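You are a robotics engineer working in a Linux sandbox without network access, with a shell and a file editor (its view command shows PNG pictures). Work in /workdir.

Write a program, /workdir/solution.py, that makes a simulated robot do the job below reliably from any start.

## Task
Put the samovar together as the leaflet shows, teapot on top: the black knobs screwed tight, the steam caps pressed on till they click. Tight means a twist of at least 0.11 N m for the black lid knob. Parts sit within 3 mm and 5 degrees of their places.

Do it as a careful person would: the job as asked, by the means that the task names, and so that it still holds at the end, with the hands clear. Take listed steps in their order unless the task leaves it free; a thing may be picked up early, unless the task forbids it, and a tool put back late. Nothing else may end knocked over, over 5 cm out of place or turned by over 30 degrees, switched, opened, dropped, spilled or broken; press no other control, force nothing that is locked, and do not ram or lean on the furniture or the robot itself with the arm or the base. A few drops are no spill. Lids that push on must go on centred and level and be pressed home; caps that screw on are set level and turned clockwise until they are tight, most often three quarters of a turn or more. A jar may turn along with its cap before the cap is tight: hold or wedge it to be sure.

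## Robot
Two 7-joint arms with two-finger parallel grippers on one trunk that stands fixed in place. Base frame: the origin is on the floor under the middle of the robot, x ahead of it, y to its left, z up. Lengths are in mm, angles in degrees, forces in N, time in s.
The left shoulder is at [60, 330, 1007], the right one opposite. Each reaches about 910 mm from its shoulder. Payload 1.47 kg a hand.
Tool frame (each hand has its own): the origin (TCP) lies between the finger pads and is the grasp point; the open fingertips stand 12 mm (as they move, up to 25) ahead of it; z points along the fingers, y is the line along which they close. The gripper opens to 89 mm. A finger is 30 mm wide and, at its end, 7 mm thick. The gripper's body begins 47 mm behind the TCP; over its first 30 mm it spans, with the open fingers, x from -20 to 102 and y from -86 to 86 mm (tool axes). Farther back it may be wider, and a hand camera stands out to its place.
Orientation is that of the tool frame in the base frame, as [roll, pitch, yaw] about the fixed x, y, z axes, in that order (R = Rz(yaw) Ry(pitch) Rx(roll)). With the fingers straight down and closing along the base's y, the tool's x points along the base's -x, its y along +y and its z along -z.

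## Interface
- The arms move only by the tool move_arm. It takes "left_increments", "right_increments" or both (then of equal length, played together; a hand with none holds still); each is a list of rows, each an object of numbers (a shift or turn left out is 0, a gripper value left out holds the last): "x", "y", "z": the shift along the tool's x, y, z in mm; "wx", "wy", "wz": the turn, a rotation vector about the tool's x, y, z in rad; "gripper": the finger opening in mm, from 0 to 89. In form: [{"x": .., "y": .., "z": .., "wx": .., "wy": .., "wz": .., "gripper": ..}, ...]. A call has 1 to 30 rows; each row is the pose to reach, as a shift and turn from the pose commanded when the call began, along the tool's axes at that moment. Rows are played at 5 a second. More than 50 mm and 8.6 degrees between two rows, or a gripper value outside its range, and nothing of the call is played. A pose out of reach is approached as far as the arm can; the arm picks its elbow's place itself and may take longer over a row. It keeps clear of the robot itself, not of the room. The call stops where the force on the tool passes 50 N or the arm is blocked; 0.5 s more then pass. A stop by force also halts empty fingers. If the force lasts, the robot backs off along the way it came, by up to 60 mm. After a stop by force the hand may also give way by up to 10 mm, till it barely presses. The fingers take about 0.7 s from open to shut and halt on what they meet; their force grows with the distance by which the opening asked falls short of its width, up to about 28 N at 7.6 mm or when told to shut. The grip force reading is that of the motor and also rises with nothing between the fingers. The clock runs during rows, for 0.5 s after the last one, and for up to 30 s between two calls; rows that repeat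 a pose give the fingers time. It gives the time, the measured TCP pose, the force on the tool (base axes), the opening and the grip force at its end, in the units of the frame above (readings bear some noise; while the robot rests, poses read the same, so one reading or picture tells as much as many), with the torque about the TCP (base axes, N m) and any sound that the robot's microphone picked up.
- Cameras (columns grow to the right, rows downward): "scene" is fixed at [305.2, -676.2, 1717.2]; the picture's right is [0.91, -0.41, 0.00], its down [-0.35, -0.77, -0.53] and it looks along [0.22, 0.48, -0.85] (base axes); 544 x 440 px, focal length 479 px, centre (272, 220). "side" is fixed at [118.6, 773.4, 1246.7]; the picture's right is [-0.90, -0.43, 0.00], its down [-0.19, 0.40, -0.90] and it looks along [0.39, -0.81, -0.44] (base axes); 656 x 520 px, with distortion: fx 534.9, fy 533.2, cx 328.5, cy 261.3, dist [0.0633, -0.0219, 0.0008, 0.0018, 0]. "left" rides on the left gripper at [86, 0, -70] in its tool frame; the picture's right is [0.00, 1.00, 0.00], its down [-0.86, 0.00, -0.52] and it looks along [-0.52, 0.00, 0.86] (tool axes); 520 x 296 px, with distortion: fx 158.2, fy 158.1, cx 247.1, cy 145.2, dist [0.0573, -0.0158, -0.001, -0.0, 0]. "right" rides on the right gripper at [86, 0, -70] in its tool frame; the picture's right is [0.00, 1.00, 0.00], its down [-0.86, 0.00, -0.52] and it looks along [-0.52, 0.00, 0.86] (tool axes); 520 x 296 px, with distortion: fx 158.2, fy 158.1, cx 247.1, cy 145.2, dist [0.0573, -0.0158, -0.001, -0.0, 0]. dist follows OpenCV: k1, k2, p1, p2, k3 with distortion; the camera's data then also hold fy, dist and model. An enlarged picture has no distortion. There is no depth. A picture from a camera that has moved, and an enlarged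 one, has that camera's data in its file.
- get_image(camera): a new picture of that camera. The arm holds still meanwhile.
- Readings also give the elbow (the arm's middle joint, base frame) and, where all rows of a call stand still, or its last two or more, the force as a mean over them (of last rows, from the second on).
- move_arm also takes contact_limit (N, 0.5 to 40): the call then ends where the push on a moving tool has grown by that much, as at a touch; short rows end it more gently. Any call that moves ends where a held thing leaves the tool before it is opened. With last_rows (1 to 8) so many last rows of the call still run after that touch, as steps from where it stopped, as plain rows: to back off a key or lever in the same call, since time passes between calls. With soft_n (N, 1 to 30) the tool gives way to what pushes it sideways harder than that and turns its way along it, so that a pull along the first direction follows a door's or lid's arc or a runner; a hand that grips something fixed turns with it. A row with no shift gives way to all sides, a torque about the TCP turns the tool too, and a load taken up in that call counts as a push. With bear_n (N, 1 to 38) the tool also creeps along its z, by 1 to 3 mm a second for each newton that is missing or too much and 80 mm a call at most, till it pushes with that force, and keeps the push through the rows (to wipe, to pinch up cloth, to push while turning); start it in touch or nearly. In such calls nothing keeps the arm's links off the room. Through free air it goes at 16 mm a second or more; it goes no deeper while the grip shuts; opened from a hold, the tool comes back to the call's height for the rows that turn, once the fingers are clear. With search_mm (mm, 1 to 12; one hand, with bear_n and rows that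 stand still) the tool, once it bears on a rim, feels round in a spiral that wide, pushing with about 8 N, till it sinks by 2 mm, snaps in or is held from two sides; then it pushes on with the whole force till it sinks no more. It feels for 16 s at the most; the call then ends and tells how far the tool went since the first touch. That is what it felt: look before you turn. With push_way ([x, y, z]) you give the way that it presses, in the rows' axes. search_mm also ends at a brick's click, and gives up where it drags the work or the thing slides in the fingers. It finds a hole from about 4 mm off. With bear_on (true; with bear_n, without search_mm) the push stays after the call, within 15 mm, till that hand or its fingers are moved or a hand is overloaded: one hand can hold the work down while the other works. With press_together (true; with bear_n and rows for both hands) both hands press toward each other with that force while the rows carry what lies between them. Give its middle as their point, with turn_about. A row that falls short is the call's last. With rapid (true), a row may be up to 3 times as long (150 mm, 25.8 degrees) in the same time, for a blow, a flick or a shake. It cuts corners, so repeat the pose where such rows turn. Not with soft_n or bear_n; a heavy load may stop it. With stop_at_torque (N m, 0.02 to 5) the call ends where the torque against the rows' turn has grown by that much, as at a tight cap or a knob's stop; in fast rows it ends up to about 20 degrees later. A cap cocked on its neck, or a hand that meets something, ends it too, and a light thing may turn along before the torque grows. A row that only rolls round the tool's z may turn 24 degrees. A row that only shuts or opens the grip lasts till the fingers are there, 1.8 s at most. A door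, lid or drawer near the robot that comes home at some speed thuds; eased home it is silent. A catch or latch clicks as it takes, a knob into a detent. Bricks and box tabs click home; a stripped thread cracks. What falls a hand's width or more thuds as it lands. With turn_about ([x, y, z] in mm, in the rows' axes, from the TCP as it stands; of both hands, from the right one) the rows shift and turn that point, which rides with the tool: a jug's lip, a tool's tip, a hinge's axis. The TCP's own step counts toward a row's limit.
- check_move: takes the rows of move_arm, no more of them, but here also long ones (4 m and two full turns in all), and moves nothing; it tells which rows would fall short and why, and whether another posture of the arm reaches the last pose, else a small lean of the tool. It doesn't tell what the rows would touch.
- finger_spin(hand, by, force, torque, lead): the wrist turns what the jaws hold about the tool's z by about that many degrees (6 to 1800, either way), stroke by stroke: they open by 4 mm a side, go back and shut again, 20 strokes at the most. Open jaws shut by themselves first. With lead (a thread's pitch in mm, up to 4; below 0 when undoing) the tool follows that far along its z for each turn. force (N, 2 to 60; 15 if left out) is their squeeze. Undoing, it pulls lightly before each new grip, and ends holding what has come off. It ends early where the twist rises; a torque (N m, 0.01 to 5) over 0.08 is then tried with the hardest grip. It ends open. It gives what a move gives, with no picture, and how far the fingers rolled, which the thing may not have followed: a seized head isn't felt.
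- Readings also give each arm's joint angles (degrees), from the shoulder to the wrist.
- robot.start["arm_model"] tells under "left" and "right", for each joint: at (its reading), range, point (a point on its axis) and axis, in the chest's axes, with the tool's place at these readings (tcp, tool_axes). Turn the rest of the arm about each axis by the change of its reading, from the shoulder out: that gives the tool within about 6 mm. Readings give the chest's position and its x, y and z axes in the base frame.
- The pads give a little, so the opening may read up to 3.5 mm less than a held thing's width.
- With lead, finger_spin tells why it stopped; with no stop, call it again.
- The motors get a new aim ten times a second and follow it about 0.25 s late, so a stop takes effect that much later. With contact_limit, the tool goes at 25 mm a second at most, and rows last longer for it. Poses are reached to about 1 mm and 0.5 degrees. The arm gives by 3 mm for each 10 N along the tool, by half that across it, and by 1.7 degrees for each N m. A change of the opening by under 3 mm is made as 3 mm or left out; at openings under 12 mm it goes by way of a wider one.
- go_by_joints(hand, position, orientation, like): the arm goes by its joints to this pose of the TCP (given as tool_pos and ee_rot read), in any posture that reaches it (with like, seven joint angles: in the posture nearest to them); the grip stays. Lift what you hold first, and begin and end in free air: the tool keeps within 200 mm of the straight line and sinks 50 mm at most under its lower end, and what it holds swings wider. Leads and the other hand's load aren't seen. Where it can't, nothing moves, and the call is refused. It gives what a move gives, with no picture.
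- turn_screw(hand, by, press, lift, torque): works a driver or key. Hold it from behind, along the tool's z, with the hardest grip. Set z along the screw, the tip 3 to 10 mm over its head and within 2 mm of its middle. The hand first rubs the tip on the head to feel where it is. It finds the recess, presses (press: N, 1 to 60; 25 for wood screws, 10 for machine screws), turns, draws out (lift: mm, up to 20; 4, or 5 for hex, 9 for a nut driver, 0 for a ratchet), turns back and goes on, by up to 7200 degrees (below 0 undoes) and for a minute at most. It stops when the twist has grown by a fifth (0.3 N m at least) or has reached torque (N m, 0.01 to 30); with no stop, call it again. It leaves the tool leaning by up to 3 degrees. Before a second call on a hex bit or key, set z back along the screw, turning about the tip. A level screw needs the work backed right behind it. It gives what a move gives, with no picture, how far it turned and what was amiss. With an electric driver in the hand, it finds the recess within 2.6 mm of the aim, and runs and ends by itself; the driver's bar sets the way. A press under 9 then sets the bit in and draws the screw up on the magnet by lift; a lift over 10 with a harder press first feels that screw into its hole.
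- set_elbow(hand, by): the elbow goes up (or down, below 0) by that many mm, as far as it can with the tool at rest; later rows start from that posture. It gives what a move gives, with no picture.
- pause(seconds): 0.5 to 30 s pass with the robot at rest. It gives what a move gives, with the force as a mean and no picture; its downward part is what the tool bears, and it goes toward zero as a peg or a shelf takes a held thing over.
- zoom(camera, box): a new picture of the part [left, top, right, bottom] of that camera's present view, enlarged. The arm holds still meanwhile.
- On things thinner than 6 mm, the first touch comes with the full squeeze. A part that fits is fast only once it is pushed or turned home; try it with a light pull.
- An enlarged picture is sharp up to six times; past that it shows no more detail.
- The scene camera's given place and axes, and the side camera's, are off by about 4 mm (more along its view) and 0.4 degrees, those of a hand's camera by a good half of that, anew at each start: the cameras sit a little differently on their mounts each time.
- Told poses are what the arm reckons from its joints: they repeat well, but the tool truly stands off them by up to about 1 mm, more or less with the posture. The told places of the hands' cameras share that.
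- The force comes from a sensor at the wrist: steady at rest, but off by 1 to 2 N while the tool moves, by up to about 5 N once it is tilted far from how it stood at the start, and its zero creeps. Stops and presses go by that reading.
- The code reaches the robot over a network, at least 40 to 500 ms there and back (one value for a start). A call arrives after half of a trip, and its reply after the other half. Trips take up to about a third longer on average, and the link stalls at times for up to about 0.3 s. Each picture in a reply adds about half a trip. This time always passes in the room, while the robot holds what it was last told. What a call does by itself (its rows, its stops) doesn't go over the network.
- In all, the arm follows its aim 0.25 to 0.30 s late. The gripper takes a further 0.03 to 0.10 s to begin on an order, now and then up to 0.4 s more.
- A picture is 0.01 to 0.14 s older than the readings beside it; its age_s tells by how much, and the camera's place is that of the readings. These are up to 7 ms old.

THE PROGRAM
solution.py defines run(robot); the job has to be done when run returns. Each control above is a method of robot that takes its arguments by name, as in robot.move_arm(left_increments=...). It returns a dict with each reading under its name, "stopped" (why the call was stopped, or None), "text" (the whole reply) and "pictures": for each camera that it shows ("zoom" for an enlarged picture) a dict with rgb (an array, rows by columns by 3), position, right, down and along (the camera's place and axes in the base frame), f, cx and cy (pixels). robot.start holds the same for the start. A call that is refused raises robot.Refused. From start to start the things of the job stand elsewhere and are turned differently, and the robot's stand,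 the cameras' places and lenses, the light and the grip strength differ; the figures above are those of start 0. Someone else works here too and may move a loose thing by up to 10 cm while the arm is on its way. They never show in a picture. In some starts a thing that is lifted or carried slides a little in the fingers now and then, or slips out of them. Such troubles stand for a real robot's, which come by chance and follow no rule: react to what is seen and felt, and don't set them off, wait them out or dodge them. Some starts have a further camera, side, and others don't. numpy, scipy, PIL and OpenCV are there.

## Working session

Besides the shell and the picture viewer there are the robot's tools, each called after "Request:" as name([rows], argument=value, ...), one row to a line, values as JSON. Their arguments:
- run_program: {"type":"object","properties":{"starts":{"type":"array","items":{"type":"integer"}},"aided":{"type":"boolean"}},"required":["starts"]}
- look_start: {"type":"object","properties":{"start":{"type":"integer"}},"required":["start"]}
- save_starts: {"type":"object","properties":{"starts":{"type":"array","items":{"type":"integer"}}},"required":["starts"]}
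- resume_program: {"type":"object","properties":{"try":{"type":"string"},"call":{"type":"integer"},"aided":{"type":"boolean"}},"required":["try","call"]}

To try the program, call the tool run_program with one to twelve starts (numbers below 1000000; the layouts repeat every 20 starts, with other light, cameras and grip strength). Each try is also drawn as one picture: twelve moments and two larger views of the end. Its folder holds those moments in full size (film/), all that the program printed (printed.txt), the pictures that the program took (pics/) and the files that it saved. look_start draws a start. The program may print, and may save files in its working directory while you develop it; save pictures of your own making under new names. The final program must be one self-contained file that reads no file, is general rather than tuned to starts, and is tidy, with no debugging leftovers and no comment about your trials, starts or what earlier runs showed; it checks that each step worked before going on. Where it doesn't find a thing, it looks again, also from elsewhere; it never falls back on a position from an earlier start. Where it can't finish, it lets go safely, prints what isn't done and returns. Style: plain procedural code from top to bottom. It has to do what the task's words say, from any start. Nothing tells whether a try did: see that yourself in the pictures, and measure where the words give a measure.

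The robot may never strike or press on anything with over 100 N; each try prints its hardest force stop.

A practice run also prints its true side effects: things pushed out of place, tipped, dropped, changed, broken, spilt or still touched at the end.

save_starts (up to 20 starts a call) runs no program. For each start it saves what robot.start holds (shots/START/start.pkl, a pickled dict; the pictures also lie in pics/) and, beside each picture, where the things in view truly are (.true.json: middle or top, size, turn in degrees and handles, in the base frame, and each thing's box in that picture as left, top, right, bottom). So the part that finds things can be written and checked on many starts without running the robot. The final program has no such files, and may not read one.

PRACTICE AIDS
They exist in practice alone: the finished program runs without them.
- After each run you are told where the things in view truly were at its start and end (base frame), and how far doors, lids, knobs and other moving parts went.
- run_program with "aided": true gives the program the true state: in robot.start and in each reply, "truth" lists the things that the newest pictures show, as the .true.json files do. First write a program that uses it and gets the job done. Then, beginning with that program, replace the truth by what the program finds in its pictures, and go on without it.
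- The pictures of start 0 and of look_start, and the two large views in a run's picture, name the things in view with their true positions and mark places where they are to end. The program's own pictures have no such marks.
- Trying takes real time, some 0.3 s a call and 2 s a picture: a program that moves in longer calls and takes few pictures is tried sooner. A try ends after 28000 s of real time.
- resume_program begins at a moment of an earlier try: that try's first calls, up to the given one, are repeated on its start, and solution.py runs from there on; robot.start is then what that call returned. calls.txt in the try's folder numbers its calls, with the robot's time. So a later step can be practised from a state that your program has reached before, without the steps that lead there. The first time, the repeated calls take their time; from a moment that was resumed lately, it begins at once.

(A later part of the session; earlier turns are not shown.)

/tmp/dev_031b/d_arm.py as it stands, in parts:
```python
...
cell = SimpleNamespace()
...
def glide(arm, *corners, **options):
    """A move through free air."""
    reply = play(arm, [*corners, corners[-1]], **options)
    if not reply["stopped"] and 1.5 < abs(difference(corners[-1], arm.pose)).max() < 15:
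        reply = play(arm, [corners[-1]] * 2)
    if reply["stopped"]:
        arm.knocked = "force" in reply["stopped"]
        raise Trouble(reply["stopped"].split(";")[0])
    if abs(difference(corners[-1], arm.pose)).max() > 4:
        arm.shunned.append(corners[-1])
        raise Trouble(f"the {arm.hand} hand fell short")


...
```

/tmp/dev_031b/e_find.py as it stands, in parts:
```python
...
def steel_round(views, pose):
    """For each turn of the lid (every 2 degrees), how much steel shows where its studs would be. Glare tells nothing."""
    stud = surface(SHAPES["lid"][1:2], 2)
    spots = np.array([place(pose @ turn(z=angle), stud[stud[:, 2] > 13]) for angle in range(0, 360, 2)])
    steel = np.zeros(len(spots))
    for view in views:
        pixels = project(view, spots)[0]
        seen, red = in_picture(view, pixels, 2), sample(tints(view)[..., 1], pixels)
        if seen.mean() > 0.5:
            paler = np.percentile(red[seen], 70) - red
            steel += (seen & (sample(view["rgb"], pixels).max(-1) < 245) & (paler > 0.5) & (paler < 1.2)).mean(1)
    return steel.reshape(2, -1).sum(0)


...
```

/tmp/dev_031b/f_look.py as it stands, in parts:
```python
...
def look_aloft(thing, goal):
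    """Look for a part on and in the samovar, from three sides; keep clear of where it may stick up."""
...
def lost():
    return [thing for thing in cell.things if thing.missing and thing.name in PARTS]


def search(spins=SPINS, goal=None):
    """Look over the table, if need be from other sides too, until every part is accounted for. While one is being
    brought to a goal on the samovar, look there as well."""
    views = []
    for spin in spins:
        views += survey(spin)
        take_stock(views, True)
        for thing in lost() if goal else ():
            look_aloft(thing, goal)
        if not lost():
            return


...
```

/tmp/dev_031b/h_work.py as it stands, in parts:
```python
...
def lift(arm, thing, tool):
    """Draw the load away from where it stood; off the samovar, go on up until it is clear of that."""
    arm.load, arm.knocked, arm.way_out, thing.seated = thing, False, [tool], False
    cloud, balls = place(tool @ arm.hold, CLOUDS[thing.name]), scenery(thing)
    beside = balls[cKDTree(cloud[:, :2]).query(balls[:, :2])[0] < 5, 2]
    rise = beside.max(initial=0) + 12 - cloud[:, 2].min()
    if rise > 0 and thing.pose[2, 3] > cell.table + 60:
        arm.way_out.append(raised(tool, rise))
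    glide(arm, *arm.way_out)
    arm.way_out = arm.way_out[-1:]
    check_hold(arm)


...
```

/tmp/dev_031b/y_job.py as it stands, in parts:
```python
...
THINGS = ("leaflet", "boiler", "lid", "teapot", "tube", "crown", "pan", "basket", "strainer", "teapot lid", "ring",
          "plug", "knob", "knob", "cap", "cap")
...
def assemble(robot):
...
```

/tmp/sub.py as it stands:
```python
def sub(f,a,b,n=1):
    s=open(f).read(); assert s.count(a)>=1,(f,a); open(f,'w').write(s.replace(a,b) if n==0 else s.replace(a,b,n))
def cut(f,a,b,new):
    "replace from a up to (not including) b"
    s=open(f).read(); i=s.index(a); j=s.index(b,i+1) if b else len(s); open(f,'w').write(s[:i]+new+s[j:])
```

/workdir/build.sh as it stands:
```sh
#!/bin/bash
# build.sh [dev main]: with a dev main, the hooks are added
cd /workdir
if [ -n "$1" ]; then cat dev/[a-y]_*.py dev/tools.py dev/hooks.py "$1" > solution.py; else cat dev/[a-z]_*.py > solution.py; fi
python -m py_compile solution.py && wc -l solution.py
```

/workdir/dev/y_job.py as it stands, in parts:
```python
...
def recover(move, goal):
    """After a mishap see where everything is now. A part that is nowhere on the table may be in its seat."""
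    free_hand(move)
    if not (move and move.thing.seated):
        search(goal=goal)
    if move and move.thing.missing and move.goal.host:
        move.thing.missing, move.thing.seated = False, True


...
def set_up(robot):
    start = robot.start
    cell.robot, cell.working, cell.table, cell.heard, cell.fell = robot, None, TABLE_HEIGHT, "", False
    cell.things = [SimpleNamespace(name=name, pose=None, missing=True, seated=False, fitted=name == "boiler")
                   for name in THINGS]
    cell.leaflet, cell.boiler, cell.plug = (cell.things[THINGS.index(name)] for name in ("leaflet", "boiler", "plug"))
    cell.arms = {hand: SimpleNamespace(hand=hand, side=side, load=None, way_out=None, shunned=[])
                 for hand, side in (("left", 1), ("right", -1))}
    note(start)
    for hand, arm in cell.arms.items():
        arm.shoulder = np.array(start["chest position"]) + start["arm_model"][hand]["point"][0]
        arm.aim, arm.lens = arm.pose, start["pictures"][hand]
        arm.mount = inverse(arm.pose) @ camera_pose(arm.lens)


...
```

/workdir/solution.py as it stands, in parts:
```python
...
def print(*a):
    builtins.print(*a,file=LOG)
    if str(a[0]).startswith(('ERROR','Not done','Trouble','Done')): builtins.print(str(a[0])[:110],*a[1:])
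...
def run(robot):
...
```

```bash
cd /workdir; cat > /tmp/e1.py <<'EOF'
exec(open('/tmp/sub.py').read())
sub('dev/h_work.py','''    arm.load, arm.knocked, arm.way_out, thing.seated = thing, False, [tool], False
''','''    arm.load, arm.knocked, arm.way_out, thing.seated, thing.lifted = thing, False, [tool], False, True
''')
sub('dev/f_look.py','''    """Look over the table, if need be from other sides too, until every part is accounted for. While one is being
    brought to a goal on the samovar, look there as well."""''','''    """Look over the table, if need be from other sides too, until every part is accounted for. One that has been
    lifted may have come down near its goal on the samovar, so look there as well."""''')
sub('dev/f_look.py','''        for thing in lost() if goal else ():
            look_aloft(thing, goal)
''','''        for thing in lost():
            if goal and thing.lifted:
                look_aloft(thing, goal)
''')
sub('dev/y_job.py','''    """After a mishap see where everything is now. A part that is nowhere on the table may be in its seat."""''',
'''    """After a mishap see where everything is now. A lifted part that is nowhere to be seen may be in its seat."""''')
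sub('dev/y_job.py','''    if move and move.thing.missing and move.goal.host:''','''    if move and move.thing.missing and move.thing.lifted and move.goal.host:''')
sub('dev/y_job.py','''    cell.things = [SimpleNamespace(name=name, pose=None, missing=True, seated=False, fitted=name == "boiler")
                   for name in THINGS]''','''    cell.things = [SimpleNamespace(name=name, pose=None, missing=True, lifted=False, seated=False,
                                   fitted=name == "boiler") for name in THINGS]''')
sub('dev/d_arm.py','''        arm.knocked = "force" in reply["stopped"]
''','''        arm.knocked = "force" in reply["stopped"]
        if arm.knocked:
            arm.shunned.append(corners[-1])
''')
s=open('dev/a_geo.py').read()
open('dev/a_geo.py','w').write('''"""Puts the samovar together as its leaflet shows.

The hand cameras look the table over and find each part by its colours and its outline. The parts then go on in the
leaflet's order: each is looked at before it is taken, in the fingers and in its seat. The knobs are turned until the
wrist feels them tight, and the steam caps are pressed until they click. After a mishap the table is looked over
again, what has fallen is stood up, and the step is done anew.
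"""
'''+s)
open('build.sh','w').write('''#!/bin/bash
# build.sh [dev main]: with a dev main, the hooks are added
cd /workdir
if [ -n "$1" ]; then cat dev/[a-y]_*.py dev/tools.py dev/hooks.py "$1" > solution.py; else cat dev/[a-y]_*.py | sed 's/^def assemble(robot):/def run(robot):/' > solution.py; fi
python -m py_compile solution.py && wc -l solution.py
''')
EOF
python /tmp/e1.py; ./build.sh; awk 'length>120{print FILENAME": "FNR": "length}' solution.py; python -m pyflakes solution.py 2>&1 | head; tail -20 solution.py; cat dev/c_fit.py
```

```text
2273 solution.py
solution.py: 1032: 121
python3.13: No module named pyflakes
            action()
            return True
        except Trouble as trouble:
            print(f"Trouble: {trouble}")
    return False


def run(robot):
    set_up(robot)
    left = list(LEAFLET)
    if succeeds(get_bearings, 3):
        while left and do_step(left[0]):
            left.pop(0)
            if cell.fell and succeeds(check_plug, 1) and not cell.plug.fitted:
                left.insert(0, LEAFLET[0])
    succeeds(lambda: cell.working and park(cell.working), 2)
    if left:
        print("Not done: " + ", ".join(PARTS[task.name].title for task in left))
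    else:
        print("Done: the samovar is put together.")


# ---------------------------------------------------------------- fitting shapes to pictures

def project(view, points):
    """Pixel places (column, row) of points, and their depths."""
    local = place(inverse(view["camera"]), points)
    depth = local[..., 2]
    x, y = local[..., 0] / np.maximum(depth, 1), local[..., 1] / np.maximum(depth, 1)
    if view.get("dist") is not None:
        k1, k2, p1, p2, _ = view["dist"]
        square = np.minimum(x * x + y * y, 4)
        radial = 1 + k1 * square + k2 * square ** 2
        x, y = (x * radial + 2 * p1 * x * y + p2 * (square + 2 * x * x),
                y * radial + p1 * (square + 2 * y * y) + 2 * p2 * x * y)
    return np.stack([view["cx"] + view["f"] * x, view["cy"] + view.get("fy", view["f"]) * y], -1) - 0.5, depth


def in_picture(view, pixels, margin=0):
    rows, columns = view["rgb"].shape[:2]
    return ((pixels >= margin) & (pixels <= np.array([columns, rows]) - 1 - margin)).all(-1)


def sample(image, pixels):
    flat = pixels.reshape(-1, 2).astype(np.float32)
    flat = np.vstack([flat, np.zeros((-len(flat) % 512, 2), np.float32)]).reshape(-1, 512, 2)
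    values = cv2.remap(image, flat, None, cv2.INTER_LINEAR)
    return values.reshape(-1, *image.shape[2:])[:pixels[..., 0].size].reshape(pixels.shape[:-1] + image.shape[2:])


def slopes(view):
    """The picture's colour slopes along its columns and rows, in units of its grain."""
    if "slopes" not in view:
        image = cv2.GaussianBlur(np.sqrt(view["rgb"].astype(np.float32) + 8), (0, 0), 1.0)
        both = cv2.Sobel(image, cv2.CV_32F, 1, 0), cv2.Sobel(image, cv2.CV_32F, 0, 1)
        grain = max(float(np.percentile(np.linalg.norm(both[0], axis=2), 40)), 0.12)
        view["slopes"] = both[0] / grain, both[1] / grain
    return view["slopes"]


def edge_strength(view, pixels, normals):
    """How clearly (0 to 1) an edge with the given normal runs through each pixel."""
    by_column, by_row = (sample(image, pixels) for image in slopes(view))
    across = np.linalg.norm(by_column * normals[..., :1] + by_row * normals[..., 1:], axis=-1)
    along = np.linalg.norm(by_row * normals[..., :1] - by_column * normals[..., 1:], axis=-1)
    return np.maximum(across - along, 0)


def edges_in_view(view, solids, pose, screens=(), spacing=5.0):
    """The visible edge points of solids at a pose (own frame), with their pixels and picture normals."""
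    back = inverse(pose)
    eye = place(back, view["camera"][:3, 3])
    middle = solids[0]["at"][:3, 3] + [0, 0, bounds(solids[0])[1][2]]
    points, ways = visible_edges(solids, eye, spacing * length(eye - middle) / view["f"], posed(screens, back))
    pixels, depth = project(view, place(pose, points))
    way = project(view, place(pose, points + 0.2 * ways))[0] - pixels
    size = np.linalg.norm(way, axis=1)
    keep = (depth > 20) & (size > 0.04 * view["f"] / np.maximum(depth, 20)) & in_picture(view, pixels, 3)
    return points[keep], pixels[keep], (way[:, ::-1] * [1, -1])[keep] / size[keep, None]


def match_edges(view, pixels, normals, reach):
    """For each expected edge pixel, the offset along its normal of the edge in the picture, and a weight."""
    offsets = np.arange(-reach, reach + 0.25, 0.5)
    spots = pixels[:, None] + offsets[:, None] * normals[:, None]
    along = normals[:, None, ::-1] * [1, -1]
    strength = sum(edge_strength(view, spots + step * along, normals[:, None]) for step in (-1.5, 0, 1.5)) / 3
    middle = strength[:, 1:-1]
    peaks = (middle >= strength[:, :-2]) & (middle > strength[:, 2:])
    merit = peaks * middle / (middle + 4) * np.exp(-(offsets[1:-1] / reach) ** 2)
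    best, each = merit.argmax(1) + 1, np.arange(len(pixels))
    before, top, after = strength[each, best - 1], strength[each, best], strength[each, best + 1]
    fine = (0.25 * (before - after) / np.minimum(before - 2 * top + after, -1e-6)).clip(-0.25, 0.25)
    return offsets[best] + fine, (merit.max(1) > 0) * top ** 2 / (top ** 2 + 9)


def best_slide(view, pixels, normals, reach):
    """The slide in the picture, up to reach pixels, that lays the expected edges on real ones; and its merit."""
    if "edge maps" not in view:
        rows, columns = view["rgb"].shape[:2]
        grid = np.stack(np.meshgrid(np.arange(columns), np.arange(rows)), -1)
        maps = [edge_strength(view, grid, np.array([np.cos(angle), np.sin(angle)], np.float32))
                for angle in np.arange(8) * np.pi / 8]
        view["edge maps"] = [cv2.GaussianBlur(each ** 2 / (each ** 2 + 16), (0, 0), 1.2) for each in maps]
    reach = int(reach) + 1
    maps = [np.pad(each, reach) for each in view["edge maps"]]
    kinds = np.round(np.arctan2(normals[:, 1], normals[:, 0]) / (np.pi / 8)).astype(int) % 8
    total = np.zeros((2 * reach + 1, 2 * reach + 1), np.float32)
    for kind, (column, row) in zip(kinds, np.round(pixels).astype(int)):
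        total += maps[kind][row:row + 2 * reach + 1, column:column + 2 * reach + 1]
    row, column = np.unravel_index(total.argmax(), total.shape)
    return np.array([column, row]) - reach, total.max() / max(len(pixels), 30)


def adjust(views, solids, poses_of, freedom, screens=(), first=0.0):
    """Find the values for which poses_of(values), one pose of the solids for each view, lays them on their
    edges. freedom: how far from zero each value is likely to be. Gives the values and the share of edges found."""
    freedom = np.array(freedom, float)
    nudges = np.diag(freedom)[freedom > 0]
    scaled, share = (first / freedom.clip(1e-9))[freedom > 0], 0.0
    for reach in (7, 5, 3.5, 2.5, 2.5):
        poses = poses_of(scaled @ nudges)
        nudged = [poses_of(scaled @ nudges + 0.01 * nudge) for nudge in nudges]
        effects, offsets, weights = [], [], []
        for index, view in enumerate(views):
            points, pixels, normals = edges_in_view(view, solids, poses[index], screens)
            if len(points) < 12:
                continue
            offset, weight = match_edges(view, pixels, normals, reach)
            slides = np.array([project(view, place(each[index], points))[0] - pixels for each in nudged])
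            effects.append((slides * normals).sum(2).T * 100)
            offsets.append(offset)
            weights.append(weight)
        if not effects:
            return scaled @ nudges, 0.0
        effect, offset, weight = np.vstack(effects), np.concatenate(offsets), np.concatenate(weights)
        step = np.zeros(len(nudges))
        for _ in range(6):
            trust = weight / (1 + ((offset - effect @ step) / (0.3 * reach)) ** 2) ** 2 / 4
            step = np.linalg.solve(effect.T @ (effect * trust[:, None]) + np.eye(len(step)),
                                   effect.T @ (offset * trust) - scaled)
        scaled = scaled + step
        share = float((weight * (abs(offset - effect @ step) < 1.3)).mean())
    return scaled @ nudges, share


def fit(view, solids, pose, freedom, screens=(), search=0.0, about=None):
    """Lay solids on their edges in a picture. freedom: how far the pose may be off along and about the axes of
    the frame about; search: how far (mm) to look round first. Gives the pose and the share of edges found."""
    about = shift(*pose[:3, 3]) if about is None else about
    first = np.zeros(6)

    def varied(step):
        return about @ moved(np.eye(4), first + step) @ inverse(about) @ pose

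    if search:
        points, pixels, normals = edges_in_view(view, solids, pose, screens)
        if len(points) < 12:
            return pose, 0.0
        middle = place(pose, points.mean(0))
        pixel, depth = project(view, middle)
        slide = best_slide(view, pixels, normals, search * view["f"] / depth)[0]
        effect = (project(view, middle + (about[:3, :3] * freedom[:3]).T * 0.01)[0] - pixel).T * 100
        first[:3] = np.linalg.solve(effect.T @ effect + np.eye(3) * 0.1, effect.T @ slide) * freedom[:3]
    step, share = adjust([view], solids, lambda values: [varied(values)], freedom, screens)
    return varied(step), share


def best_fit(view, solids, poses, *arguments):
    """The best of the fits from several first guesses."""
    return max((fit(view, solids, pose, *arguments) for pose in poses), key=lambda result: result[1])


def fit_spin(view, solids, pose, screens, angles):
    """The first of the solids is round and fits however it is turned: go by the others, which stand out from it.
    Gives the pose, or None where they cannot be made out at about any of the angles."""
    poses, cover = [pose @ turn(z=angle) for angle in angles], screens + posed(solids[:1], pose)
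    found, share = best_fit(view, solids[1:], poses, (0, 0, 0, 0, 0, 2), cover, 0, pose)
    return found if share > 0.45 else None


def true_spin(view, name, pose, screens):
    """Make sure of how the lid or the teapot is turned."""
    for angles in ([0], range(0, 360 // SYMMETRY[name], 4)) if name in ("lid", "teapot") else ():
        found = fit_spin(view, SHAPES[name], pose, screens, angles)
        if found is not None:
            return found
    return pose


def fit_mount(views, boiler):
    """From views of the boiler from several sides: how the camera really sits on its mount, and the boiler."""
    def poses_of(values):
        mount, pose = moved(np.eye(4), values[:6]), moved(boiler, np.r_[values[6:9], 0, 0, values[9]])
        return [view["camera"] @ inverse(view["camera"] @ mount) @ shift(*slack) @ pose
                for view, slack in zip(views, values[10:].reshape(-1, 3))]

    def misses(scaled):
        pixels = [project(view, place(pose, marks))[0] - project(view, place(seen, marks))[0]
                  for view, pose, seen in zip(views, poses_of(np.r_[scaled * freedom[:10], no_slack]), found)]
        return np.r_[np.ravel(pixels) / 2, scaled]

    marks, no_slack = [(0, 0, 175), (-110, 0, 100), (0, 0, 100)], np.zeros(3 * len(views))
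    freedom = np.r_[2.5, 2.5, 5, [0.25] * 3, 20, 20, 0.7, 3, no_slack + 0.3]
    share, values = 0.0, np.zeros(len(freedom))
    for angle in (0, 0, -4, 4):
        found = [fit(view, BOILER, pose @ turn(z=angle), (5, 5, 5, 0, 0, 1), search=12)[0]
                 for view, pose in zip(views, poses_of(values))]
        rough = np.r_[least_squares(misses, np.zeros(10), loss="soft_l1").x * freedom[:10], no_slack]
        fine, fine_share = adjust(views, BOILER, poses_of, freedom, first=rough)
        if fine_share > share:
            values, share = fine, fine_share
    return moved(np.eye(4), values[:6]), moved(boiler, np.r_[values[6:9], 0, 0, values[9]]), share
```

```bash
cd /workdir; sed -n 1032p solution.py | cut -c1-130; python - <<'EOF'
exec(open('/tmp/sub.py').read())
sub('dev/e_find.py','''    """For each turn of the lid (every 2 degrees), how much steel shows where its studs would be. Glare tells nothing."""''','''    """For every 2 degrees of the lid's turn, how much steel shows where its studs would be. Glare tells nothing."""''')
EOF
./build.sh; awk 'length>120{print FILENAME": "FNR": "length}' solution.py
cat > /tmp/unused.py <<'EOF'
import ast,re,collections,builtins
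src=open('/workdir/solution.py').read(); t=ast.parse(src)
loads=collections.Counter(n.id for n in ast.walk(t) if isinstance(n,ast.Name) and isinstance(n.ctx,ast.Load))
top=[]
for n in t.body:
    if isinstance(n,(ast.FunctionDef,ast.ClassDef)): top.append(n.name)
    elif isinstance(n,(ast.Import,ast.ImportFrom)): top+= [(a.asname or a.name) for a in n.names]
    elif isinstance(n,ast.Assign): top+=[x.id for tg in n.targets for x in ast.walk(tg) if isinstance(x,ast.Name)]
print('unused top',[n for n in top if not loads[n]]); print('dups',[n for n,c in collections.Counter(top).items() if c>1])
for f in ast.walk(t):
    if isinstance(f,ast.FunctionDef):
        st={n.id for n in ast.walk(f) if isinstance(n,ast.Name) and isinstance(n.ctx,ast.Store)}|{a.arg for a in f.args.args}
        ld={n.id for n in ast.walk(f) if isinstance(n,ast.Name) and isinstance(n.ctx,ast.Load)}
        u=st-ld-{'_'}
        if u and 'locals' not in ld: print(f.name,'unused',u)
        inner={x.name for x in ast.walk(f) if isinstance(x,ast.FunctionDef)}|{a.arg for x in ast.walk(f) if isinstance(x,ast.arguments) for a in x.args+([x.vararg] if x.vararg else [])+([x.kwarg] if x.kwarg else [])}|{x.name for x in ast.walk(f) if isinstance(x,ast.ExceptHandler)}
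        if f in t.body:
            und=ld-st-inner-set(top)-set(dir(builtins))
            if und: print(f.name,'undefined',und)
attrs=collections.Counter((n.attr,type(n.ctx).__name__) for n in ast.walk(t) if isinstance(n,ast.Attribute))
print('stored never read',[a for (a,c) in attrs if c=='Store' and not attrs[(a,'Load')]])
EOF
python /tmp/unused.py; grep -n "open(\|pickle\|truth" solution.py
```

```text
    """For each turn of the lid (every 2 degrees), how much steel shows where its studs would be. Glare tells nothing."""
2273 solution.py
unused top ['run']
dups []
fasten_cap unused {'goal'}
stored never read []
```

Request:
run_program(starts=[117,124,125,126,127,128,129,130,131,132,133,134])

```text
start 117: the program ran to its end; ended at 1216 s after 634 calls; force stops 0; side effects: none; picture: runs/036_start117/film.png
truly, at the start (base frame, mm): ash pan middle [469.0, -161.0, 749.0], turned -87.0 degrees; samovar tap plug middle [218.0, -75.0, 769.0], turned 2.0 degrees; copper fire tube middle [582.0, 186.0, 812.0], turned -58.0 degrees; charcoal basket middle [450.0, 215.0, 796.0], turned 176.0 degrees; brass samovar lid middle [324.0, 350.0, 755.0], turned 176.0 degrees; brass teapot crown middle [655.0, 313.0, 765.0], turned -84.0 degrees; green teapot middle [241.0, -274.0, 771.0], turned 16.0 degrees; tea strainer middle [443.0, -364.0, 762.0], turned 105.0 degrees; green teapot lid middle [384.0, -188.0, 755.0], turned -104.0 degrees; black lid knob middle [222.0, 231.0, 753.0], turned -155.0 degrees; black lid knob middle [215.0, 397.0, 753.0], turned 109.0 degrees; copper steam cap middle [520.0, 339.0, 748.0], turned -61.0 degrees; copper steam cap middle [230.0, 66.0, 748.0], turned -166.0 degrees; brass samovar boiler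 middle [408.0, 40.0, 827.0], turned -90.0 degrees; samovar leaflet middle [637.0, -324.0, 873.0], turned -91.0 degrees
truly, at the end (base frame, mm): ash pan middle [445.0, 6.0, 762.0], turned -90.0 degrees; samovar tap plug middle [337.0, 40.0, 845.0], turned -90.0 degrees; copper fire tube middle [445.0, 41.0, 883.0], turned -52.0 degrees; charcoal basket middle [445.0, 41.0, 911.0], turned 142.0 degrees; brass samovar lid middle [444.0, 41.0, 923.0], turned 91.0 degrees; brass teapot crown middle [655.0, 313.0, 765.0], turned -84.0 degrees; green teapot middle [241.0, -274.0, 771.0], turned 16.0 degrees; tea strainer middle [443.0, -364.0, 762.0], turned 105.0 degrees; green teapot lid middle [384.0, -188.0, 755.0], turned -104.0 degrees; black lid knob middle [445.0, -7.0, 933.0], turned 159.0 degrees; black lid knob middle [443.0, 89.0, 933.0], turned 179.0 degrees; copper steam cap middle [253.0, 29.0, 748.0], turned 128.0 degrees; copper steam cap middle [396.0, 40.0, 927.0], turned -9.0 degrees; brass samovar boiler middle [408.0, 40.0, 827.0], turned -90.0 degrees
Trouble with the steam cap: stopped in row 6 (left hand): the held thing left the tool
Trouble with the steam cap: the right hand fell short
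Trouble with the steam cap: the right hand fell short
Trouble with the steam cap: the right hand fell short
Trouble with the steam cap: the right hand fell short
Trouble with the steam cap: the right hand fell short
Trouble with the steam cap: the right hand fell short
Trouble: the right hand fell short
Trouble: the right hand fell short
Trouble: the right hand fell short
Not done: steam cap, teapot crown, teapot, tea strainer, teapot lid

start 124: the program ran to its end; ended at 945 s after 488 calls; force stops 0; side effects: none; picture: runs/036_start124/film.png
truly, at the start (base frame, mm): ash pan middle [549.0, -111.0, 749.0], turned -62.0 degrees; samovar tap plug middle [317.0, 35.0, 769.0], turned 50.0 degrees; copper fire tube middle [604.0, 305.0, 812.0], turned -66.0 degrees; charcoal basket middle [604.0, 226.0, 796.0], turned 1.0 degrees; brass samovar lid middle [395.0, 288.0, 755.0], turned 93.0 degrees; brass teapot crown middle [486.0, 505.0, 765.0], turned -2.0 degrees; green teapot middle [502.0, -341.0, 771.0], turned -153.0 degrees; tea strainer middle [328.0, -179.0, 762.0], turned 160.0 degrees; green teapot lid middle [689.0, 116.0, 755.0], turned -114.0 degrees; black lid knob middle [573.0, 405.0, 753.0], turned 10.0 degrees; black lid knob middle [297.0, -82.0, 753.0], turned -18.0 degrees; copper steam cap middle [327.0, 434.0, 748.0], turned 135.0 degrees; copper steam cap middle [341.0, 145.0, 748.0], turned 19.0 degrees; brass samovar boiler middle [508.0, 90.0, 827.0], turned -90.0 degrees
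truly, at the end (base frame, mm): ash pan middle [545.0, 55.0, 762.0], turned -90.0 degrees; samovar tap plug middle [437.0, 90.0, 845.0], turned 91.0 degrees; copper fire tube middle [546.0, 90.0, 883.0], turned -57.0 degrees; charcoal basket middle [546.0, 89.0, 911.0], turned -20.0 degrees; brass samovar lid middle [546.0, 90.0, 923.0], turned 91.0 degrees; brass teapot crown middle [546.0, 90.0, 963.0], turned 7.0 degrees; green teapot middle [546.0, 90.0, 1005.0], turned -90.0 degrees; tea strainer middle [547.0, 90.0, 1025.0], turned 166.0 degrees; green teapot lid middle [547.0, 90.0, 1055.0], turned 17.0 degrees; black lid knob middle [547.0, 42.0, 933.0], turned -74.0 degrees; black lid knob middle [545.0, 138.0, 933.0], turned 45.0 degrees; copper steam cap middle [498.0, 89.0, 927.0], turned -58.0 degrees; copper steam cap middle [594.0, 91.0, 927.0], turned 96.0 degrees; foil-wrapped kebab middle [335.0, -800.0, 755.0], turned -6.0 degrees
Done: the samovar is put together.

start 125: the program ran to its end; ended at 1013 s after 470 calls; force stops 0; side effects: none; picture: runs/036_start125/film.png
truly, at the start (base frame, mm): ash pan middle [559.0, -261.0, 749.0], turned -96.0 degrees; samovar tap plug middle [356.0, 137.0, 769.0], turned 40.0 degrees; copper fire tube middle [546.0, 332.0, 812.0], turned -97.0 degrees; charcoal basket middle [350.0, 330.0, 796.0], turned -82.0 degrees; brass samovar lid middle [507.0, 204.0, 755.0], turned -115.0 degrees; brass teapot crown middle [524.0, 500.0, 765.0], turned -177.0 degrees; green teapot middle [411.0, -322.0, 771.0], turned -87.0 degrees; tea strainer middle [541.0, -391.0, 762.0], turned -65.0 degrees; green teapot lid middle [320.0, -284.0, 755.0], turned 0.0 degrees; black lid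 knob middle [362.0, -66.0, 753.0], turned -2.0 degrees; black lid knob middle [426.0, 410.0, 753.0], turned -79.0 degrees; copper steam cap middle [313.0, 278.0, 748.0], turned 54.0 degrees; copper steam cap middle [304.0, 385.0, 748.0], turned 11.0 degrees; brass samovar boiler middle [508.0, -10.0, 827.0], turned -90.0 degrees
truly, at the end (base frame, mm): ash pan middle [545.0, -45.0, 762.0], turned -90.0 degrees; samovar tap plug middle [437.0, -10.0, 845.0], turned -90.0 degrees; copper fire tube middle [546.0, -10.0, 882.0], turned -157.0 degrees; charcoal basket middle [546.0, -9.0, 911.0], turned 114.0 degrees; brass samovar lid middle [546.0, -10.0, 923.0], turned 91.0 degrees; brass teapot crown middle [546.0, -10.0, 963.0], turned 67.0 degrees; green teapot middle [546.0, -10.0, 1005.0], turned -90.0 degrees; tea strainer middle [546.0, -10.0, 1025.0], turned -57.0 degrees; green teapot lid middle [546.0, -10.0, 1055.0], turned 157.0 degrees; black lid knob middle [546.0, -58.0, 933.0], turned -167.0 degrees; black lid knob middle [545.0, 38.0, 933.0], turned 11.0 degrees; copper steam cap middle [594.0, -9.0, 927.0], turned -166.0 degrees; copper steam cap middle [498.0, -10.0, 927.0], turned -174.0 degrees; foil-wrapped kebab middle [335.0, -900.0, 755.0], turned -6.0 degrees
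Done: the samovar is put together.

start 126: the program ran to its end; ended at 922 s after 494 calls; force stops 0; side effects: none; picture: runs/036_start126/film.png
truly, at the start (base frame, mm): ash pan middle [580.0, -233.0, 749.0], turned -89.0 degrees; samovar tap plug middle [508.0, -128.0, 769.0], turned 96.0 degrees; copper fire tube middle [653.0, 217.0, 812.0], turned 113.0 degrees; charcoal basket middle [467.0, 344.0, 796.0], turned 100.0 degrees; brass samovar lid middle [490.0, 224.0, 755.0], turned 1.0 degrees; brass teapot crown middle [591.0, 374.0, 765.0], turned -38.0 degrees; green teapot middle [448.0, -283.0, 771.0], turned 120.0 degrees; tea strainer middle [519.0, -426.0, 762.0], turned 135.0 degrees; green teapot lid middle [347.0, 123.0, 755.0], turned -109.0 degrees; black lid knob middle [378.0, 505.0, 753.0], turned 90.0 degrees; black lid knob middle [471.0, 419.0, 753.0], turned 72.0 degrees; copper steam cap middle [430.0, 455.0, 748.0], turned -94.0 degrees; copper steam cap middle [564.0, 506.0, 748.0], turned -102.0 degrees; brass samovar boiler middle [508.0, 40.0, 827.0], turned -90.0 degrees
truly, at the end (base frame, mm): ash pan middle [545.0, 6.0, 762.0], turned -90.0 degrees; samovar tap plug middle [437.0, 40.0, 845.0], turned -90.0 degrees; copper fire tube middle [545.0, 41.0, 882.0], turned 108.0 degrees; charcoal basket middle [546.0, 41.0, 911.0], turned 97.0 degrees; brass samovar lid middle [546.0, 41.0, 923.0], turned -89.0 degrees; brass teapot crown middle [546.0, 41.0, 963.0], turned -37.0 degrees; green teapot middle [546.0, 40.0, 1005.0], turned -89.0 degrees; tea strainer middle [546.0, 41.0, 1025.0], turned -178.0 degrees; green teapot lid middle [546.0, 40.0, 1055.0], turned 139.0 degrees;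 black lid knob middle [547.0, -7.0, 933.0], turned 14.0 degrees; black lid knob middle [544.0, 89.0, 933.0], turned 176.0 degrees; copper steam cap middle [594.0, 42.0, 927.0], turned -84.0 degrees; copper steam cap middle [498.0, 40.0, 927.0], turned 90.0 degrees; foil-wrapped kebab middle [335.0, -850.0, 755.0], turned -6.0 degrees
Done: the samovar is put together.

start 127: the program ran to its end; ended at 953 s after 504 calls; force stops 0; side effects: none; picture: runs/036_start127/film.png
truly, at the start (base frame, mm): ash pan middle [420.0, -353.0, 749.0], turned 92.0 degrees; samovar tap plug middle [345.0, -197.0, 769.0], turned 115.0 degrees; copper fire tube middle [629.0, 64.0, 812.0], turned -144.0 degrees; charcoal basket middle [522.0, 168.0, 796.0], turned 101.0 degrees; brass samovar lid middle [276.0, 212.0, 755.0], turned 158.0 degrees; brass teapot crown middle [396.0, 378.0, 765.0], turned -37.0 degrees; green teapot middle [303.0, -376.0, 771.0], turned 94.0 degrees; tea strainer middle [239.0, -235.0, 762.0], turned 58.0 degrees; green teapot lid middle [476.0, -174.0, 755.0], turned 87.0 degrees; black lid knob middle [402.0, 149.0, 753.0], turned 145.0 degrees; black lid knob middle [219.0, -43.0, 753.0], turned 101.0 degrees; copper steam cap middle [212.0, 357.0, 748.0], turned -174.0 degrees; copper steam cap middle [306.0, 325.0, 748.0], turned 111.0 degrees; brass samovar boiler middle [408.0, -10.0, 827.0], turned -90.0 degrees; samovar leaflet middle [639.0, -340.0, 873.0], turned -91.0 degrees
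truly, at the end (base frame, mm): ash pan middle [445.0, -45.0, 762.0], turned -90.0 degrees; samovar tap plug middle [337.0, -10.0, 845.0], turned -90.0 degrees; copper fire tube middle [445.0, -9.0, 882.0], turned -142.0 degrees; charcoal basket middle [444.0, -10.0, 911.0], turned 158.0 degrees; brass samovar lid middle [445.0, -10.0, 923.0], turned 91.0 degrees; brass teapot crown middle [445.0, -10.0, 963.0], turned -41.0 degrees; green teapot middle [444.0, -9.0, 1005.0], turned -90.0 degrees; tea strainer middle [444.0, -10.0, 1025.0], turned -115.0 degrees; green teapot lid middle [444.0, -10.0, 1055.0], turned 47.0 degrees; black lid knob middle [444.0, 38.0, 933.0], turned 178.0 degrees; black lid knob middle [446.0, -58.0, 933.0], turned -32.0 degrees; copper steam cap middle [493.0, -9.0, 927.0], turned -121.0 degrees; copper steam cap middle [397.0, -11.0, 927.0], turned -59.0 degrees
Done: the samovar is put together.

start 128: the program ran to its end; ended at 1015 s after 541 calls; force stops 0; side effects: none; picture: runs/036_start128/film.png
truly, at the start (base frame, mm): ash pan middle [571.0, -236.0, 749.0], turned -87.0 degrees; samovar tap plug middle [307.0, -52.0, 769.0], turned 48.0 degrees; copper fire tube middle [528.0, 425.0, 812.0], turned -60.0 degrees; charcoal basket middle [766.0, 243.0, 796.0], turned -88.0 degrees; brass samovar lid middle [466.0, 198.0, 755.0], turned 153.0 degrees; brass teapot crown middle [412.0, 416.0, 765.0], turned -125.0 degrees; green teapot middle [409.0, -371.0, 771.0], turned 8.0 degrees; tea strainer middle [561.0, -369.0, 762.0], turned -24.0 degrees; green teapot lid middle [417.0, -177.0, 755.0], turned -80.0 degrees; black lid knob middle [427.0, -286.0, 753.0], turned -85.0 degrees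; black lid knob middle [621.0, 251.0, 753.0], turned 123.0 degrees; copper steam cap middle [348.0, 312.0, 748.0], turned 26.0 degrees; copper steam cap middle [302.0, 337.0, 748.0], turned -34.0 degrees; brass samovar boiler middle [508.0, -10.0, 827.0], turned -90.0 degrees
truly, at the end (base frame, mm): ash pan middle [546.0, -44.0, 762.0], turned -90.0 degrees; samovar tap plug middle [437.0, -10.0, 845.0], turned -90.0 degrees; copper fire tube middle [545.0, -9.0, 883.0], turned -123.0 degrees; charcoal basket middle [545.0, -10.0, 911.0], turned -83.0 degrees; brass samovar lid middle [546.0, -9.0, 923.0], turned 91.0 degrees; brass teapot crown middle [546.0, -10.0, 963.0], turned 124.0 degrees; green teapot middle [546.0, -10.0, 1005.0], turned -90.0 degrees; tea strainer middle [546.0, -10.0, 1025.0], turned -1.0 degrees; green teapot lid middle [546.0, -10.0, 1055.0], turned -140.0 degrees; black lid knob middle [545.0, 39.0, 933.0], turned -70.0 degrees; black lid knob middle [547.0, -57.0, 933.0], turned 45.0 degrees; copper steam cap middle [594.0, -9.0, 927.0], turned -97.0 degrees; copper steam cap middle [498.0, -10.0, 927.0], turned 148.0 degrees; foil-wrapped kebab middle [335.0, -900.0, 755.0], turned -6.0 degrees
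Done: the samovar is put together.

start 129: the program ran to its end; ended at 1062 s after 476 calls; force stops 0; side effects: none; picture: runs/036_start129/film.png
truly, at the start (base frame, mm): ash pan middle [376.0, -136.0, 749.0], turned 105.0 degrees; samovar tap plug middle [642.0, -379.0, 769.0], turned 168.0 degrees; copper fire tube middle [694.0, 168.0, 812.0], turned -66.0 degrees; charcoal basket middle [793.0, -11.0, 796.0], turned -149.0 degrees; brass samovar lid middle [454.0, 118.0, 755.0], turned -93.0 degrees; brass teapot crown middle [530.0, 358.0, 765.0], turned 175.0 degrees; green teapot middle [518.0, -351.0, 771.0], turned -134.0 degrees; tea strainer middle [607.0, -591.0, 762.0], turned 13.0 degrees; green teapot lid middle [383.0, -360.0, 755.0], turned -71.0 degrees; black lid knob middle [419.0, 271.0, 753.0], turned 169.0 degrees; black lid knob middle [756.0, -90.0, 753.0], turned -148.0 degrees; copper steam cap middle [552.0, 184.0, 748.0], turned 120.0 degrees; copper steam cap middle [652.0, 268.0, 748.0], turned -153.0 degrees; brass samovar boiler middle [558.0, -110.0, 827.0], turned -90.0 degrees
truly, at the end (base frame, mm): ash pan middle [595.0, -145.0, 762.0], turned -90.0 degrees; samovar tap plug middle [487.0, -110.0, 845.0], turned -92.0 degrees; copper fire tube middle [595.0, -109.0, 882.0], turned -119.0 degrees; charcoal basket middle [595.0, -110.0, 911.0], turned 136.0 degrees; brass samovar lid middle [595.0, -109.0, 923.0], turned -89.0 degrees; brass teapot crown middle [596.0, -110.0, 963.0], turned 60.0 degrees; green teapot middle [596.0, -109.0, 1005.0], turned -89.0 degrees; tea strainer middle [596.0, -109.0, 1025.0], turned 25.0 degrees; green teapot lid middle [596.0, -109.0, 1055.0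], turned -172.0 degrees; black lid knob middle [595.0, -61.0, 933.0], turned -98.0 degrees; black lid knob middle [596.0, -157.0, 933.0], turned -117.0 degrees; copper steam cap middle [643.0, -108.0, 927.0], turned 68.0 degrees; copper steam cap middle [547.0, -110.0, 927.0], turned 28.0 degrees
Done: the samovar is put together.

start 130: the program ran to its end; ended at 916 s after 494 calls; force stops 0; side effects: none; picture: runs/036_start130/film.png
truly, at the start (base frame, mm): ash pan middle [498.0, -351.0, 749.0], turned -76.0 degrees; samovar tap plug middle [258.0, -134.0, 769.0], turned -92.0 degrees; copper fire tube middle [313.0, 287.0, 812.0], turned -29.0 degrees; charcoal basket middle [295.0, 147.0, 796.0], turned -86.0 degrees; brass samovar lid middle [420.0, 120.0, 755.0], turned -90.0 degrees; brass teapot crown middle [555.0, 344.0, 765.0], turned -156.0 degrees; green teapot middle [332.0, -417.0, 771.0], turned 27.0 degrees; tea strainer middle [508.0, -505.0, 762.0], turned 32.0 degrees; green teapot lid middle [423.0, -214.0, 755.0], turned 66.0 degrees; black lid knob middle [454.0, 220.0, 753.0], turned -111.0 degrees; black lid knob middle [576.0, 194.0, 753.0], turned 98.0 degrees; copper steam cap middle [323.0, 207.0, 748.0], turned -80.0 degrees; copper steam cap middle [317.0, 23.0, 748.0], turned 126.0 degrees; brass samovar boiler middle [458.0, -60.0, 827.0], turned -90.0 degrees; samovar leaflet middle [692.0, -277.0, 873.0], turned -91.0 degrees
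truly, at the end (base frame, mm): ash pan middle [495.0, -95.0, 762.0], turned -90.0 degrees; samovar tap plug middle [387.0, -60.0, 845.0], turned -90.0 degrees; copper fire tube middle [495.0, -60.0, 883.0], turned -141.0 degrees; charcoal basket middle [496.0, -60.0, 911.0], turned 148.0 degrees; brass samovar lid middle [496.0, -60.0, 923.0], turned -89.0 degrees; brass teapot crown middle [496.0, -60.0, 963.0], turned -159.0 degrees; green teapot middle [496.0, -59.0, 1005.0], turned -89.0 degrees; tea strainer middle [497.0, -60.0, 1025.0], turned -48.0 degrees; green teapot lid middle [497.0, -60.0, 1055.0], turned 15.0 degrees; black lid knob middle [497.0, -108.0, 933.0], turned 129.0 degrees; black lid knob middle [495.0, -12.0, 933.0], turned -167.0 degrees; copper steam cap middle [544.0, -60.0, 927.0], turned -14.0 degrees; copper steam cap middle [448.0, -61.0, 927.0], turned -72.0 degrees
Done: the samovar is put together.

start 131: the program ran to its end; ended at 1074 s after 566 calls; force stops 0; side effects: none; picture: runs/036_start131/film.png
truly, at the start (base frame, mm): ash pan middle [383.0, -258.0, 749.0], turned -124.0 degrees; samovar tap plug middle [254.0, -2.0, 769.0], turned 126.0 degrees; copper fire tube middle [422.0, 276.0, 812.0], turned -88.0 degrees; charcoal basket middle [212.0, 149.0, 796.0], turned -51.0 degrees; brass samovar lid middle [300.0, 410.0, 755.0], turned 115.0 degrees; brass teapot crown middle [623.0, 84.0, 765.0], turned -53.0 degrees; green teapot middle [355.0, -444.0, 771.0], turned -75.0 degrees; tea strainer middle [477.0, -526.0, 762.0], turned 0.0 degrees; green teapot lid middle [611.0, -104.0, 755.0], turned 141.0 degrees; black lid knob middle [322.0, 226.0, 753.0], turned -153.0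 degrees; black lid knob middle [391.0, 199.0, 753.0], turned -54.0 degrees; copper steam cap middle [214.0, -152.0, 748.0], turned -51.0 degrees; copper steam cap middle [530.0, 131.0, 748.0], turned 77.0 degrees; brass samovar boiler middle [408.0, -60.0, 827.0], turned -90.0 degrees; samovar leaflet middle [646.0, -410.0, 873.0], turned -89.0 degrees
truly, at the end (base frame, mm): ash pan middle [446.0, -95.0, 762.0], turned -90.0 degrees; samovar tap plug middle [337.0, -60.0, 845.0], turned 89.0 degrees; copper fire tube middle [445.0, -60.0, 882.0], turned -95.0 degrees; charcoal basket middle [445.0, -60.0, 911.0], turned 55.0 degrees; brass samovar lid middle [446.0, -60.0, 923.0], turned 90.0 degrees; brass teapot crown middle [445.0, -60.0, 963.0], turned -52.0 degrees; green teapot middle [445.0, -59.0, 1005.0], turned -90.0 degrees; tea strainer middle [446.0, -60.0, 1025.0], turned 83.0 degrees; green teapot lid middle [446.0, -60.0, 1055.0], turned -162.0 degrees; black lid knob middle [446.0, -108.0, 933.0], turned -92.0 degrees; black lid knob middle [445.0, -12.0, 933.0], turned 60.0 degrees; copper steam cap middle [398.0, -61.0, 927.0], turned 155.0 degrees; copper steam cap middle [494.0, -60.0, 927.0], turned 77.0 degrees
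Trouble with the lid knob: it is not where it was
Trouble with the teapot: stopped in row 3 (right hand): the held thing left the tool
Done: the samovar is put together.

start 132: the program ran to its end; ended at 1241 s after 615 calls; force stops 0; side effects: none; picture: runs/036_start132/film.png
truly, at the start (base frame, mm): ash pan middle [429.0, -241.0, 749.0], turned -93.0 degrees; samovar tap plug middle [499.0, -239.0, 769.0], turned 57.0 degrees; copper fire tube middle [294.0, 354.0, 812.0], turned 78.0 degrees; charcoal basket middle [282.0, 435.0, 796.0], turned -122.0 degrees; brass samovar lid middle [421.0, 245.0, 755.0], turned -88.0 degrees; brass teapot crown middle [625.0, 110.0, 765.0], turned -113.0 degrees; green teapot middle [319.0, -288.0, 771.0], turned -94.0 degrees; tea strainer middle [475.0, -452.0, 762.0], turned 90.0 degrees; green teapot lid middle [242.0, -11.0, 755.0], turned -124.0 degrees; black lid knob middle [499.0, 123.0, 753.0], turned -13.0 degrees; black lid knob middle [282.0, 291.0, 753.0], turned -100.0 degrees; copper steam cap middle [280.0, 148.0, 748.0], turned 70.0 degrees; copper steam cap middle [335.0, 127.0, 748.0], turned -12.0 degrees; brass samovar boiler middle [408.0, -10.0, 827.0], turned -90.0 degrees; samovar leaflet middle [638.0, -339.0, 873.0], turned -88.0 degrees
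truly, at the end (base frame, mm): ash pan middle [445.0, -44.0, 762.0], turned -90.0 degrees; samovar tap plug middle [337.0, -10.0, 845.0], turned -90.0 degrees; copper fire tube middle [444.0, -9.0, 883.0], turned 68.0 degrees; charcoal basket middle [444.0, -9.0, 911.0], turned -81.0 degrees; brass samovar lid middle [444.0, -10.0, 923.0], turned -90.0 degrees; brass teapot crown middle [443.0, -10.0, 963.0], turned 75.0 degrees; green teapot middle [444.0, -8.0, 1005.0], turned -89.0 degrees; tea strainer middle [444.0, -9.0, 1025.0], turned -126.0 degrees; green teapot lid middle [444.0, -10.0, 1055.0], turned 27.0 degrees; black lid knob middle [444.0, -58.0, 933.0], turned -131.0 degrees; black lid knob middle [444.0, 38.0, 933.0], turned 11.0 degrees; copper steam cap middle [396.0, -10.0, 927.0], turned -108.0 degrees; copper steam cap middle [492.0, -10.0, 927.0], turned -16.0 degrees; foil-wrapped kebab middle [235.0, -900.0, 755.0], turned -6.0 degrees
Trouble with the steam cap: it is not where it was
Trouble with the tea strainer: stopped in row 3 (right hand): the held thing left the tool
Done: the samovar is put together.

start 133: the program ran to its end; ended at 935 s after 474 calls; force stops 0; side effects: none; picture: runs/036_start133/film.png
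truly, at the start (base frame, mm): ash pan middle [583.0, -144.0, 749.0], turned 86.0 degrees; samovar tap plug middle [394.0, 167.0, 769.0], turned 162.0 degrees; copper fire tube middle [788.0, 39.0, 812.0], turned 157.0 degrees; charcoal basket middle [730.0, 116.0, 796.0], turned -15.0 degrees; brass samovar lid middle [457.0, 334.0, 755.0], turned -79.0 degrees; brass teapot crown middle [788.0, 332.0, 765.0], turned -112.0 degrees; green teapot middle [449.0, -249.0, 771.0], turned 167.0 degrees; tea strainer middle [559.0, -368.0, 762.0], turned 34.0 degrees; green teapot lid middle [375.0, 1.0, 755.0], turned 162.0 degrees; black lid knob middle [442.0, -160.0, 753.0], turned -9.0 degrees; black lid knob middle [364.0, -119.0, 753.0], turned 132.0 degrees; copper steam cap middle [453.0, 199.0, 748.0], turned -113.0 degrees; copper steam cap middle [710.0, 167.0, 748.0], turned 80.0 degrees; brass samovar boiler middle [558.0, 40.0, 827.0], turned -90.0 degrees
truly, at the end (base frame, mm): ash pan middle [595.0, 5.0, 762.0], turned -90.0 degrees; samovar tap plug middle [487.0, 40.0, 845.0], turned 89.0 degrees; copper fire tube middle [595.0, 40.0, 882.0], turned 172.0 degrees; charcoal basket middle [596.0, 40.0, 911.0], turned -51.0 degrees; brass samovar lid middle [596.0, 40.0, 923.0], turned -90.0 degrees; brass teapot crown middle [596.0, 40.0, 963.0], turned -119.0 degrees; green teapot middle [596.0, 40.0, 1005.0], turned -90.0 degrees; tea strainer middle [596.0, 40.0, 1025.0], turned 70.0 degrees; green teapot lid middle [596.0, 41.0, 1055.0], turned 110.0 degrees; black lid knob middle [596.0, -8.0, 933.0], turned -126.0 degrees; black lid knob middle [595.0, 88.0, 933.0], turned 28.0 degrees; copper steam cap middle [548.0, 40.0, 927.0], turned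 75.0 degrees; copper steam cap middle [644.0, 41.0, 927.0], turned 81.0 degrees; foil-wrapped kebab middle [385.0, -850.0, 755.0], turned -6.0 degrees
Done: the samovar is put together.

start 134: the program ran to its end; ended at 1131 s after 516 calls; force stops 0; side effects: none; picture: runs/036_start134/film.png
truly, at the start (base frame, mm): ash pan middle [559.0, -353.0, 749.0], turned -172.0 degrees; samovar tap plug middle [398.0, -85.0, 769.0], turned 47.0 degrees; copper fire tube middle [724.0, -56.0, 812.0], turned 125.0 degrees; charcoal basket middle [555.0, 406.0, 796.0], turned -87.0 degrees; brass samovar lid middle [499.0, 160.0, 755.0], turned -178.0 degrees; brass teapot crown middle [651.0, 147.0, 765.0], turned 66.0 degrees; green teapot middle [414.0, -384.0, 771.0], turned -84.0 degrees; tea strainer middle [516.0, -445.0, 762.0], turned -91.0 degrees; green teapot lid middle [626.0, -256.0, 755.0], turned -93.0 degrees; black lid knob middle [383.0, 173.0, 753.0], turned -155.0 degrees; black lid knob middle [354.0, 318.0, 753.0], turned -108.0 degrees; copper steam cap middle [619.0, 350.0, 748.0], turned 94.0 degrees; copper steam cap middle [423.0, 349.0, 748.0], turned -124.0 degrees; brass samovar boiler middle [558.0, -60.0, 827.0], turned -90.0 degrees
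truly, at the end (base frame, mm): ash pan middle [596.0, -95.0, 762.0], turned -90.0 degrees; samovar tap plug middle [487.0, -60.0, 845.0], turned -91.0 degrees; copper fire tube middle [595.0, -60.0, 883.0], turned 111.0 degrees; charcoal basket middle [596.0, -60.0, 911.0], turned -168.0 degrees; brass samovar lid middle [596.0, -60.0, 923.0], turned 90.0 degrees; brass teapot crown middle [596.0, -60.0, 963.0], turned 45.0 degrees; green teapot middle [596.0, -61.0, 1005.0], turned -90.0 degrees; tea strainer middle [597.0, -61.0, 1025.0], turned -76.0 degrees; green teapot lid middle [597.0, -61.0, 1055.0], turned -153.0 degrees; black lid knob middle [596.0, -108.0, 933.0], turned -177.0 degrees; black lid knob middle [596.0, -12.0, 933.0], turned -6.0 degrees; copper steam cap middle [548.0, -60.0, 927.0], turned -90.0 degrees; copper steam cap middle [644.0, -60.0, 927.0], turned 135.0 degrees
Done: the samovar is put together.
```

```bash
cd /workdir; ls runs/036_start117 | head; wc -l runs/036_start117/calls.txt; sed -n '470,634p' runs/036_start117/calls.txt | cut -c1-170 | awk 'NR%1==0' | tail -110
```

```text
calls.txt
film
film.png
pics
printed.txt
solution.py
634 runs/036_start117/calls.txt
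525 989.8 s move_arm
526 991.1 s move_arm
527 992.4 s move_arm
528 993.7 s move_arm
529 995.5 s move_arm
530 997.5 s move_arm
531 999.5 s move_arm
532 1000.9 s move_arm
533 1002.2 s move_arm
534 1003.3 s move_arm
535 1003.7 s zoom
536 1005.6 s move_arm
537 1007.1 s move_arm
538 1008.5 s move_arm
539 1008.8 s zoom
540 1010.7 s move_arm
541 1012.2 s move_arm
542 1012.6 s zoom
543 1021.2 s move_arm
544 1022.3 s move_arm
545 1027.4 s move_arm
546 1030.5 s move_arm
547 1030.9 s zoom
548 1032.7 s move_arm
549 1034.6 s move_arm
550 1036.1 s move_arm
551 1037.7 s move_arm
552 1038.0 s zoom
553 1044.3 s move_arm
554 1047.2 s move_arm
555 1047.6 s zoom
556 1048.6 s zoom
557 1050.4 s move_arm
558 1051.8 s pause
559 1053.4 s move_arm
560 1054.8 s pause
561 1056.1 s move_arm
562 1057.7 s move_arm
563 1058.0 s zoom
564 1066.1 s move_arm
565 1071.0 s move_arm
566 1072.1 s move_arm
567 1077.2 s move_arm
568 1077.6 s zoom
569 1079.4 s move_arm
570 1081.3 s move_arm
571 1082.8 s move_arm
572 1084.3 s move_arm
573 1084.7 s zoom
574 1087.0 s move_arm
575 1088.8 s pause
576 1093.8 s move_arm
577 1094.9 s move_arm
578 1099.5 s move_arm
579 1099.8 s zoom
580 1103.2 s move_arm
581 1103.5 s zoom
582 1107.7 s move_arm
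583 1108.0 s zoom
584 1111.0 s move_arm
585 1111.3 s zoom
586 1113.9 s move_arm
587 1118.8 s move_arm
588 1119.9 s move_arm
589 1120.3 s zoom
590 1123.6 s move_arm
591 1124.0 s zoom
592 1127.3 s move_arm
593 1127.7 s zoom
594 1130.7 s move_arm
595 1131.0 s zoom
596 1137.4 s move_arm
597 1141.6 s move_arm
598 1141.9 s zoom
599 1146.1 s move_arm
600 1146.5 s zoom
601 1153.4 s move_arm
602 1159.1 s move_arm
603 1164.1 s move_arm
604 1166.9 s move_arm
605 1167.2 s zoom
606 1169.1 s move_arm
607 1171.5 s move_arm
608 1172.8 s move_arm
609 1174.4 s move_arm
610 1174.7 s zoom
611 1180.8 s move_arm
612 1182.9 s move_arm
613 1185.0 s move_arm
614 1186.7 s move_arm
615 1187.1 s zoom
616 1188.7 s move_arm
617 1190.7 s move_arm
618 1192.0 s move_arm
619 1193.6 s move_arm
620 1194.8 s move_arm
621 1196.7 s pause
622 1198.0 s move_arm
623 1199.8 s pause
624 1201.1 s move_arm
625 1203.0 s pause
626 1204.2 s move_arm
627 1206.1 s pause
628 1207.3 s move_arm
629 1209.2 s pause
630 1210.4 s move_arm
631 1212.3 s pause
632 1213.5 s move_arm
633 1214.8 s move_arm
634 1216.0 s move_arm
```

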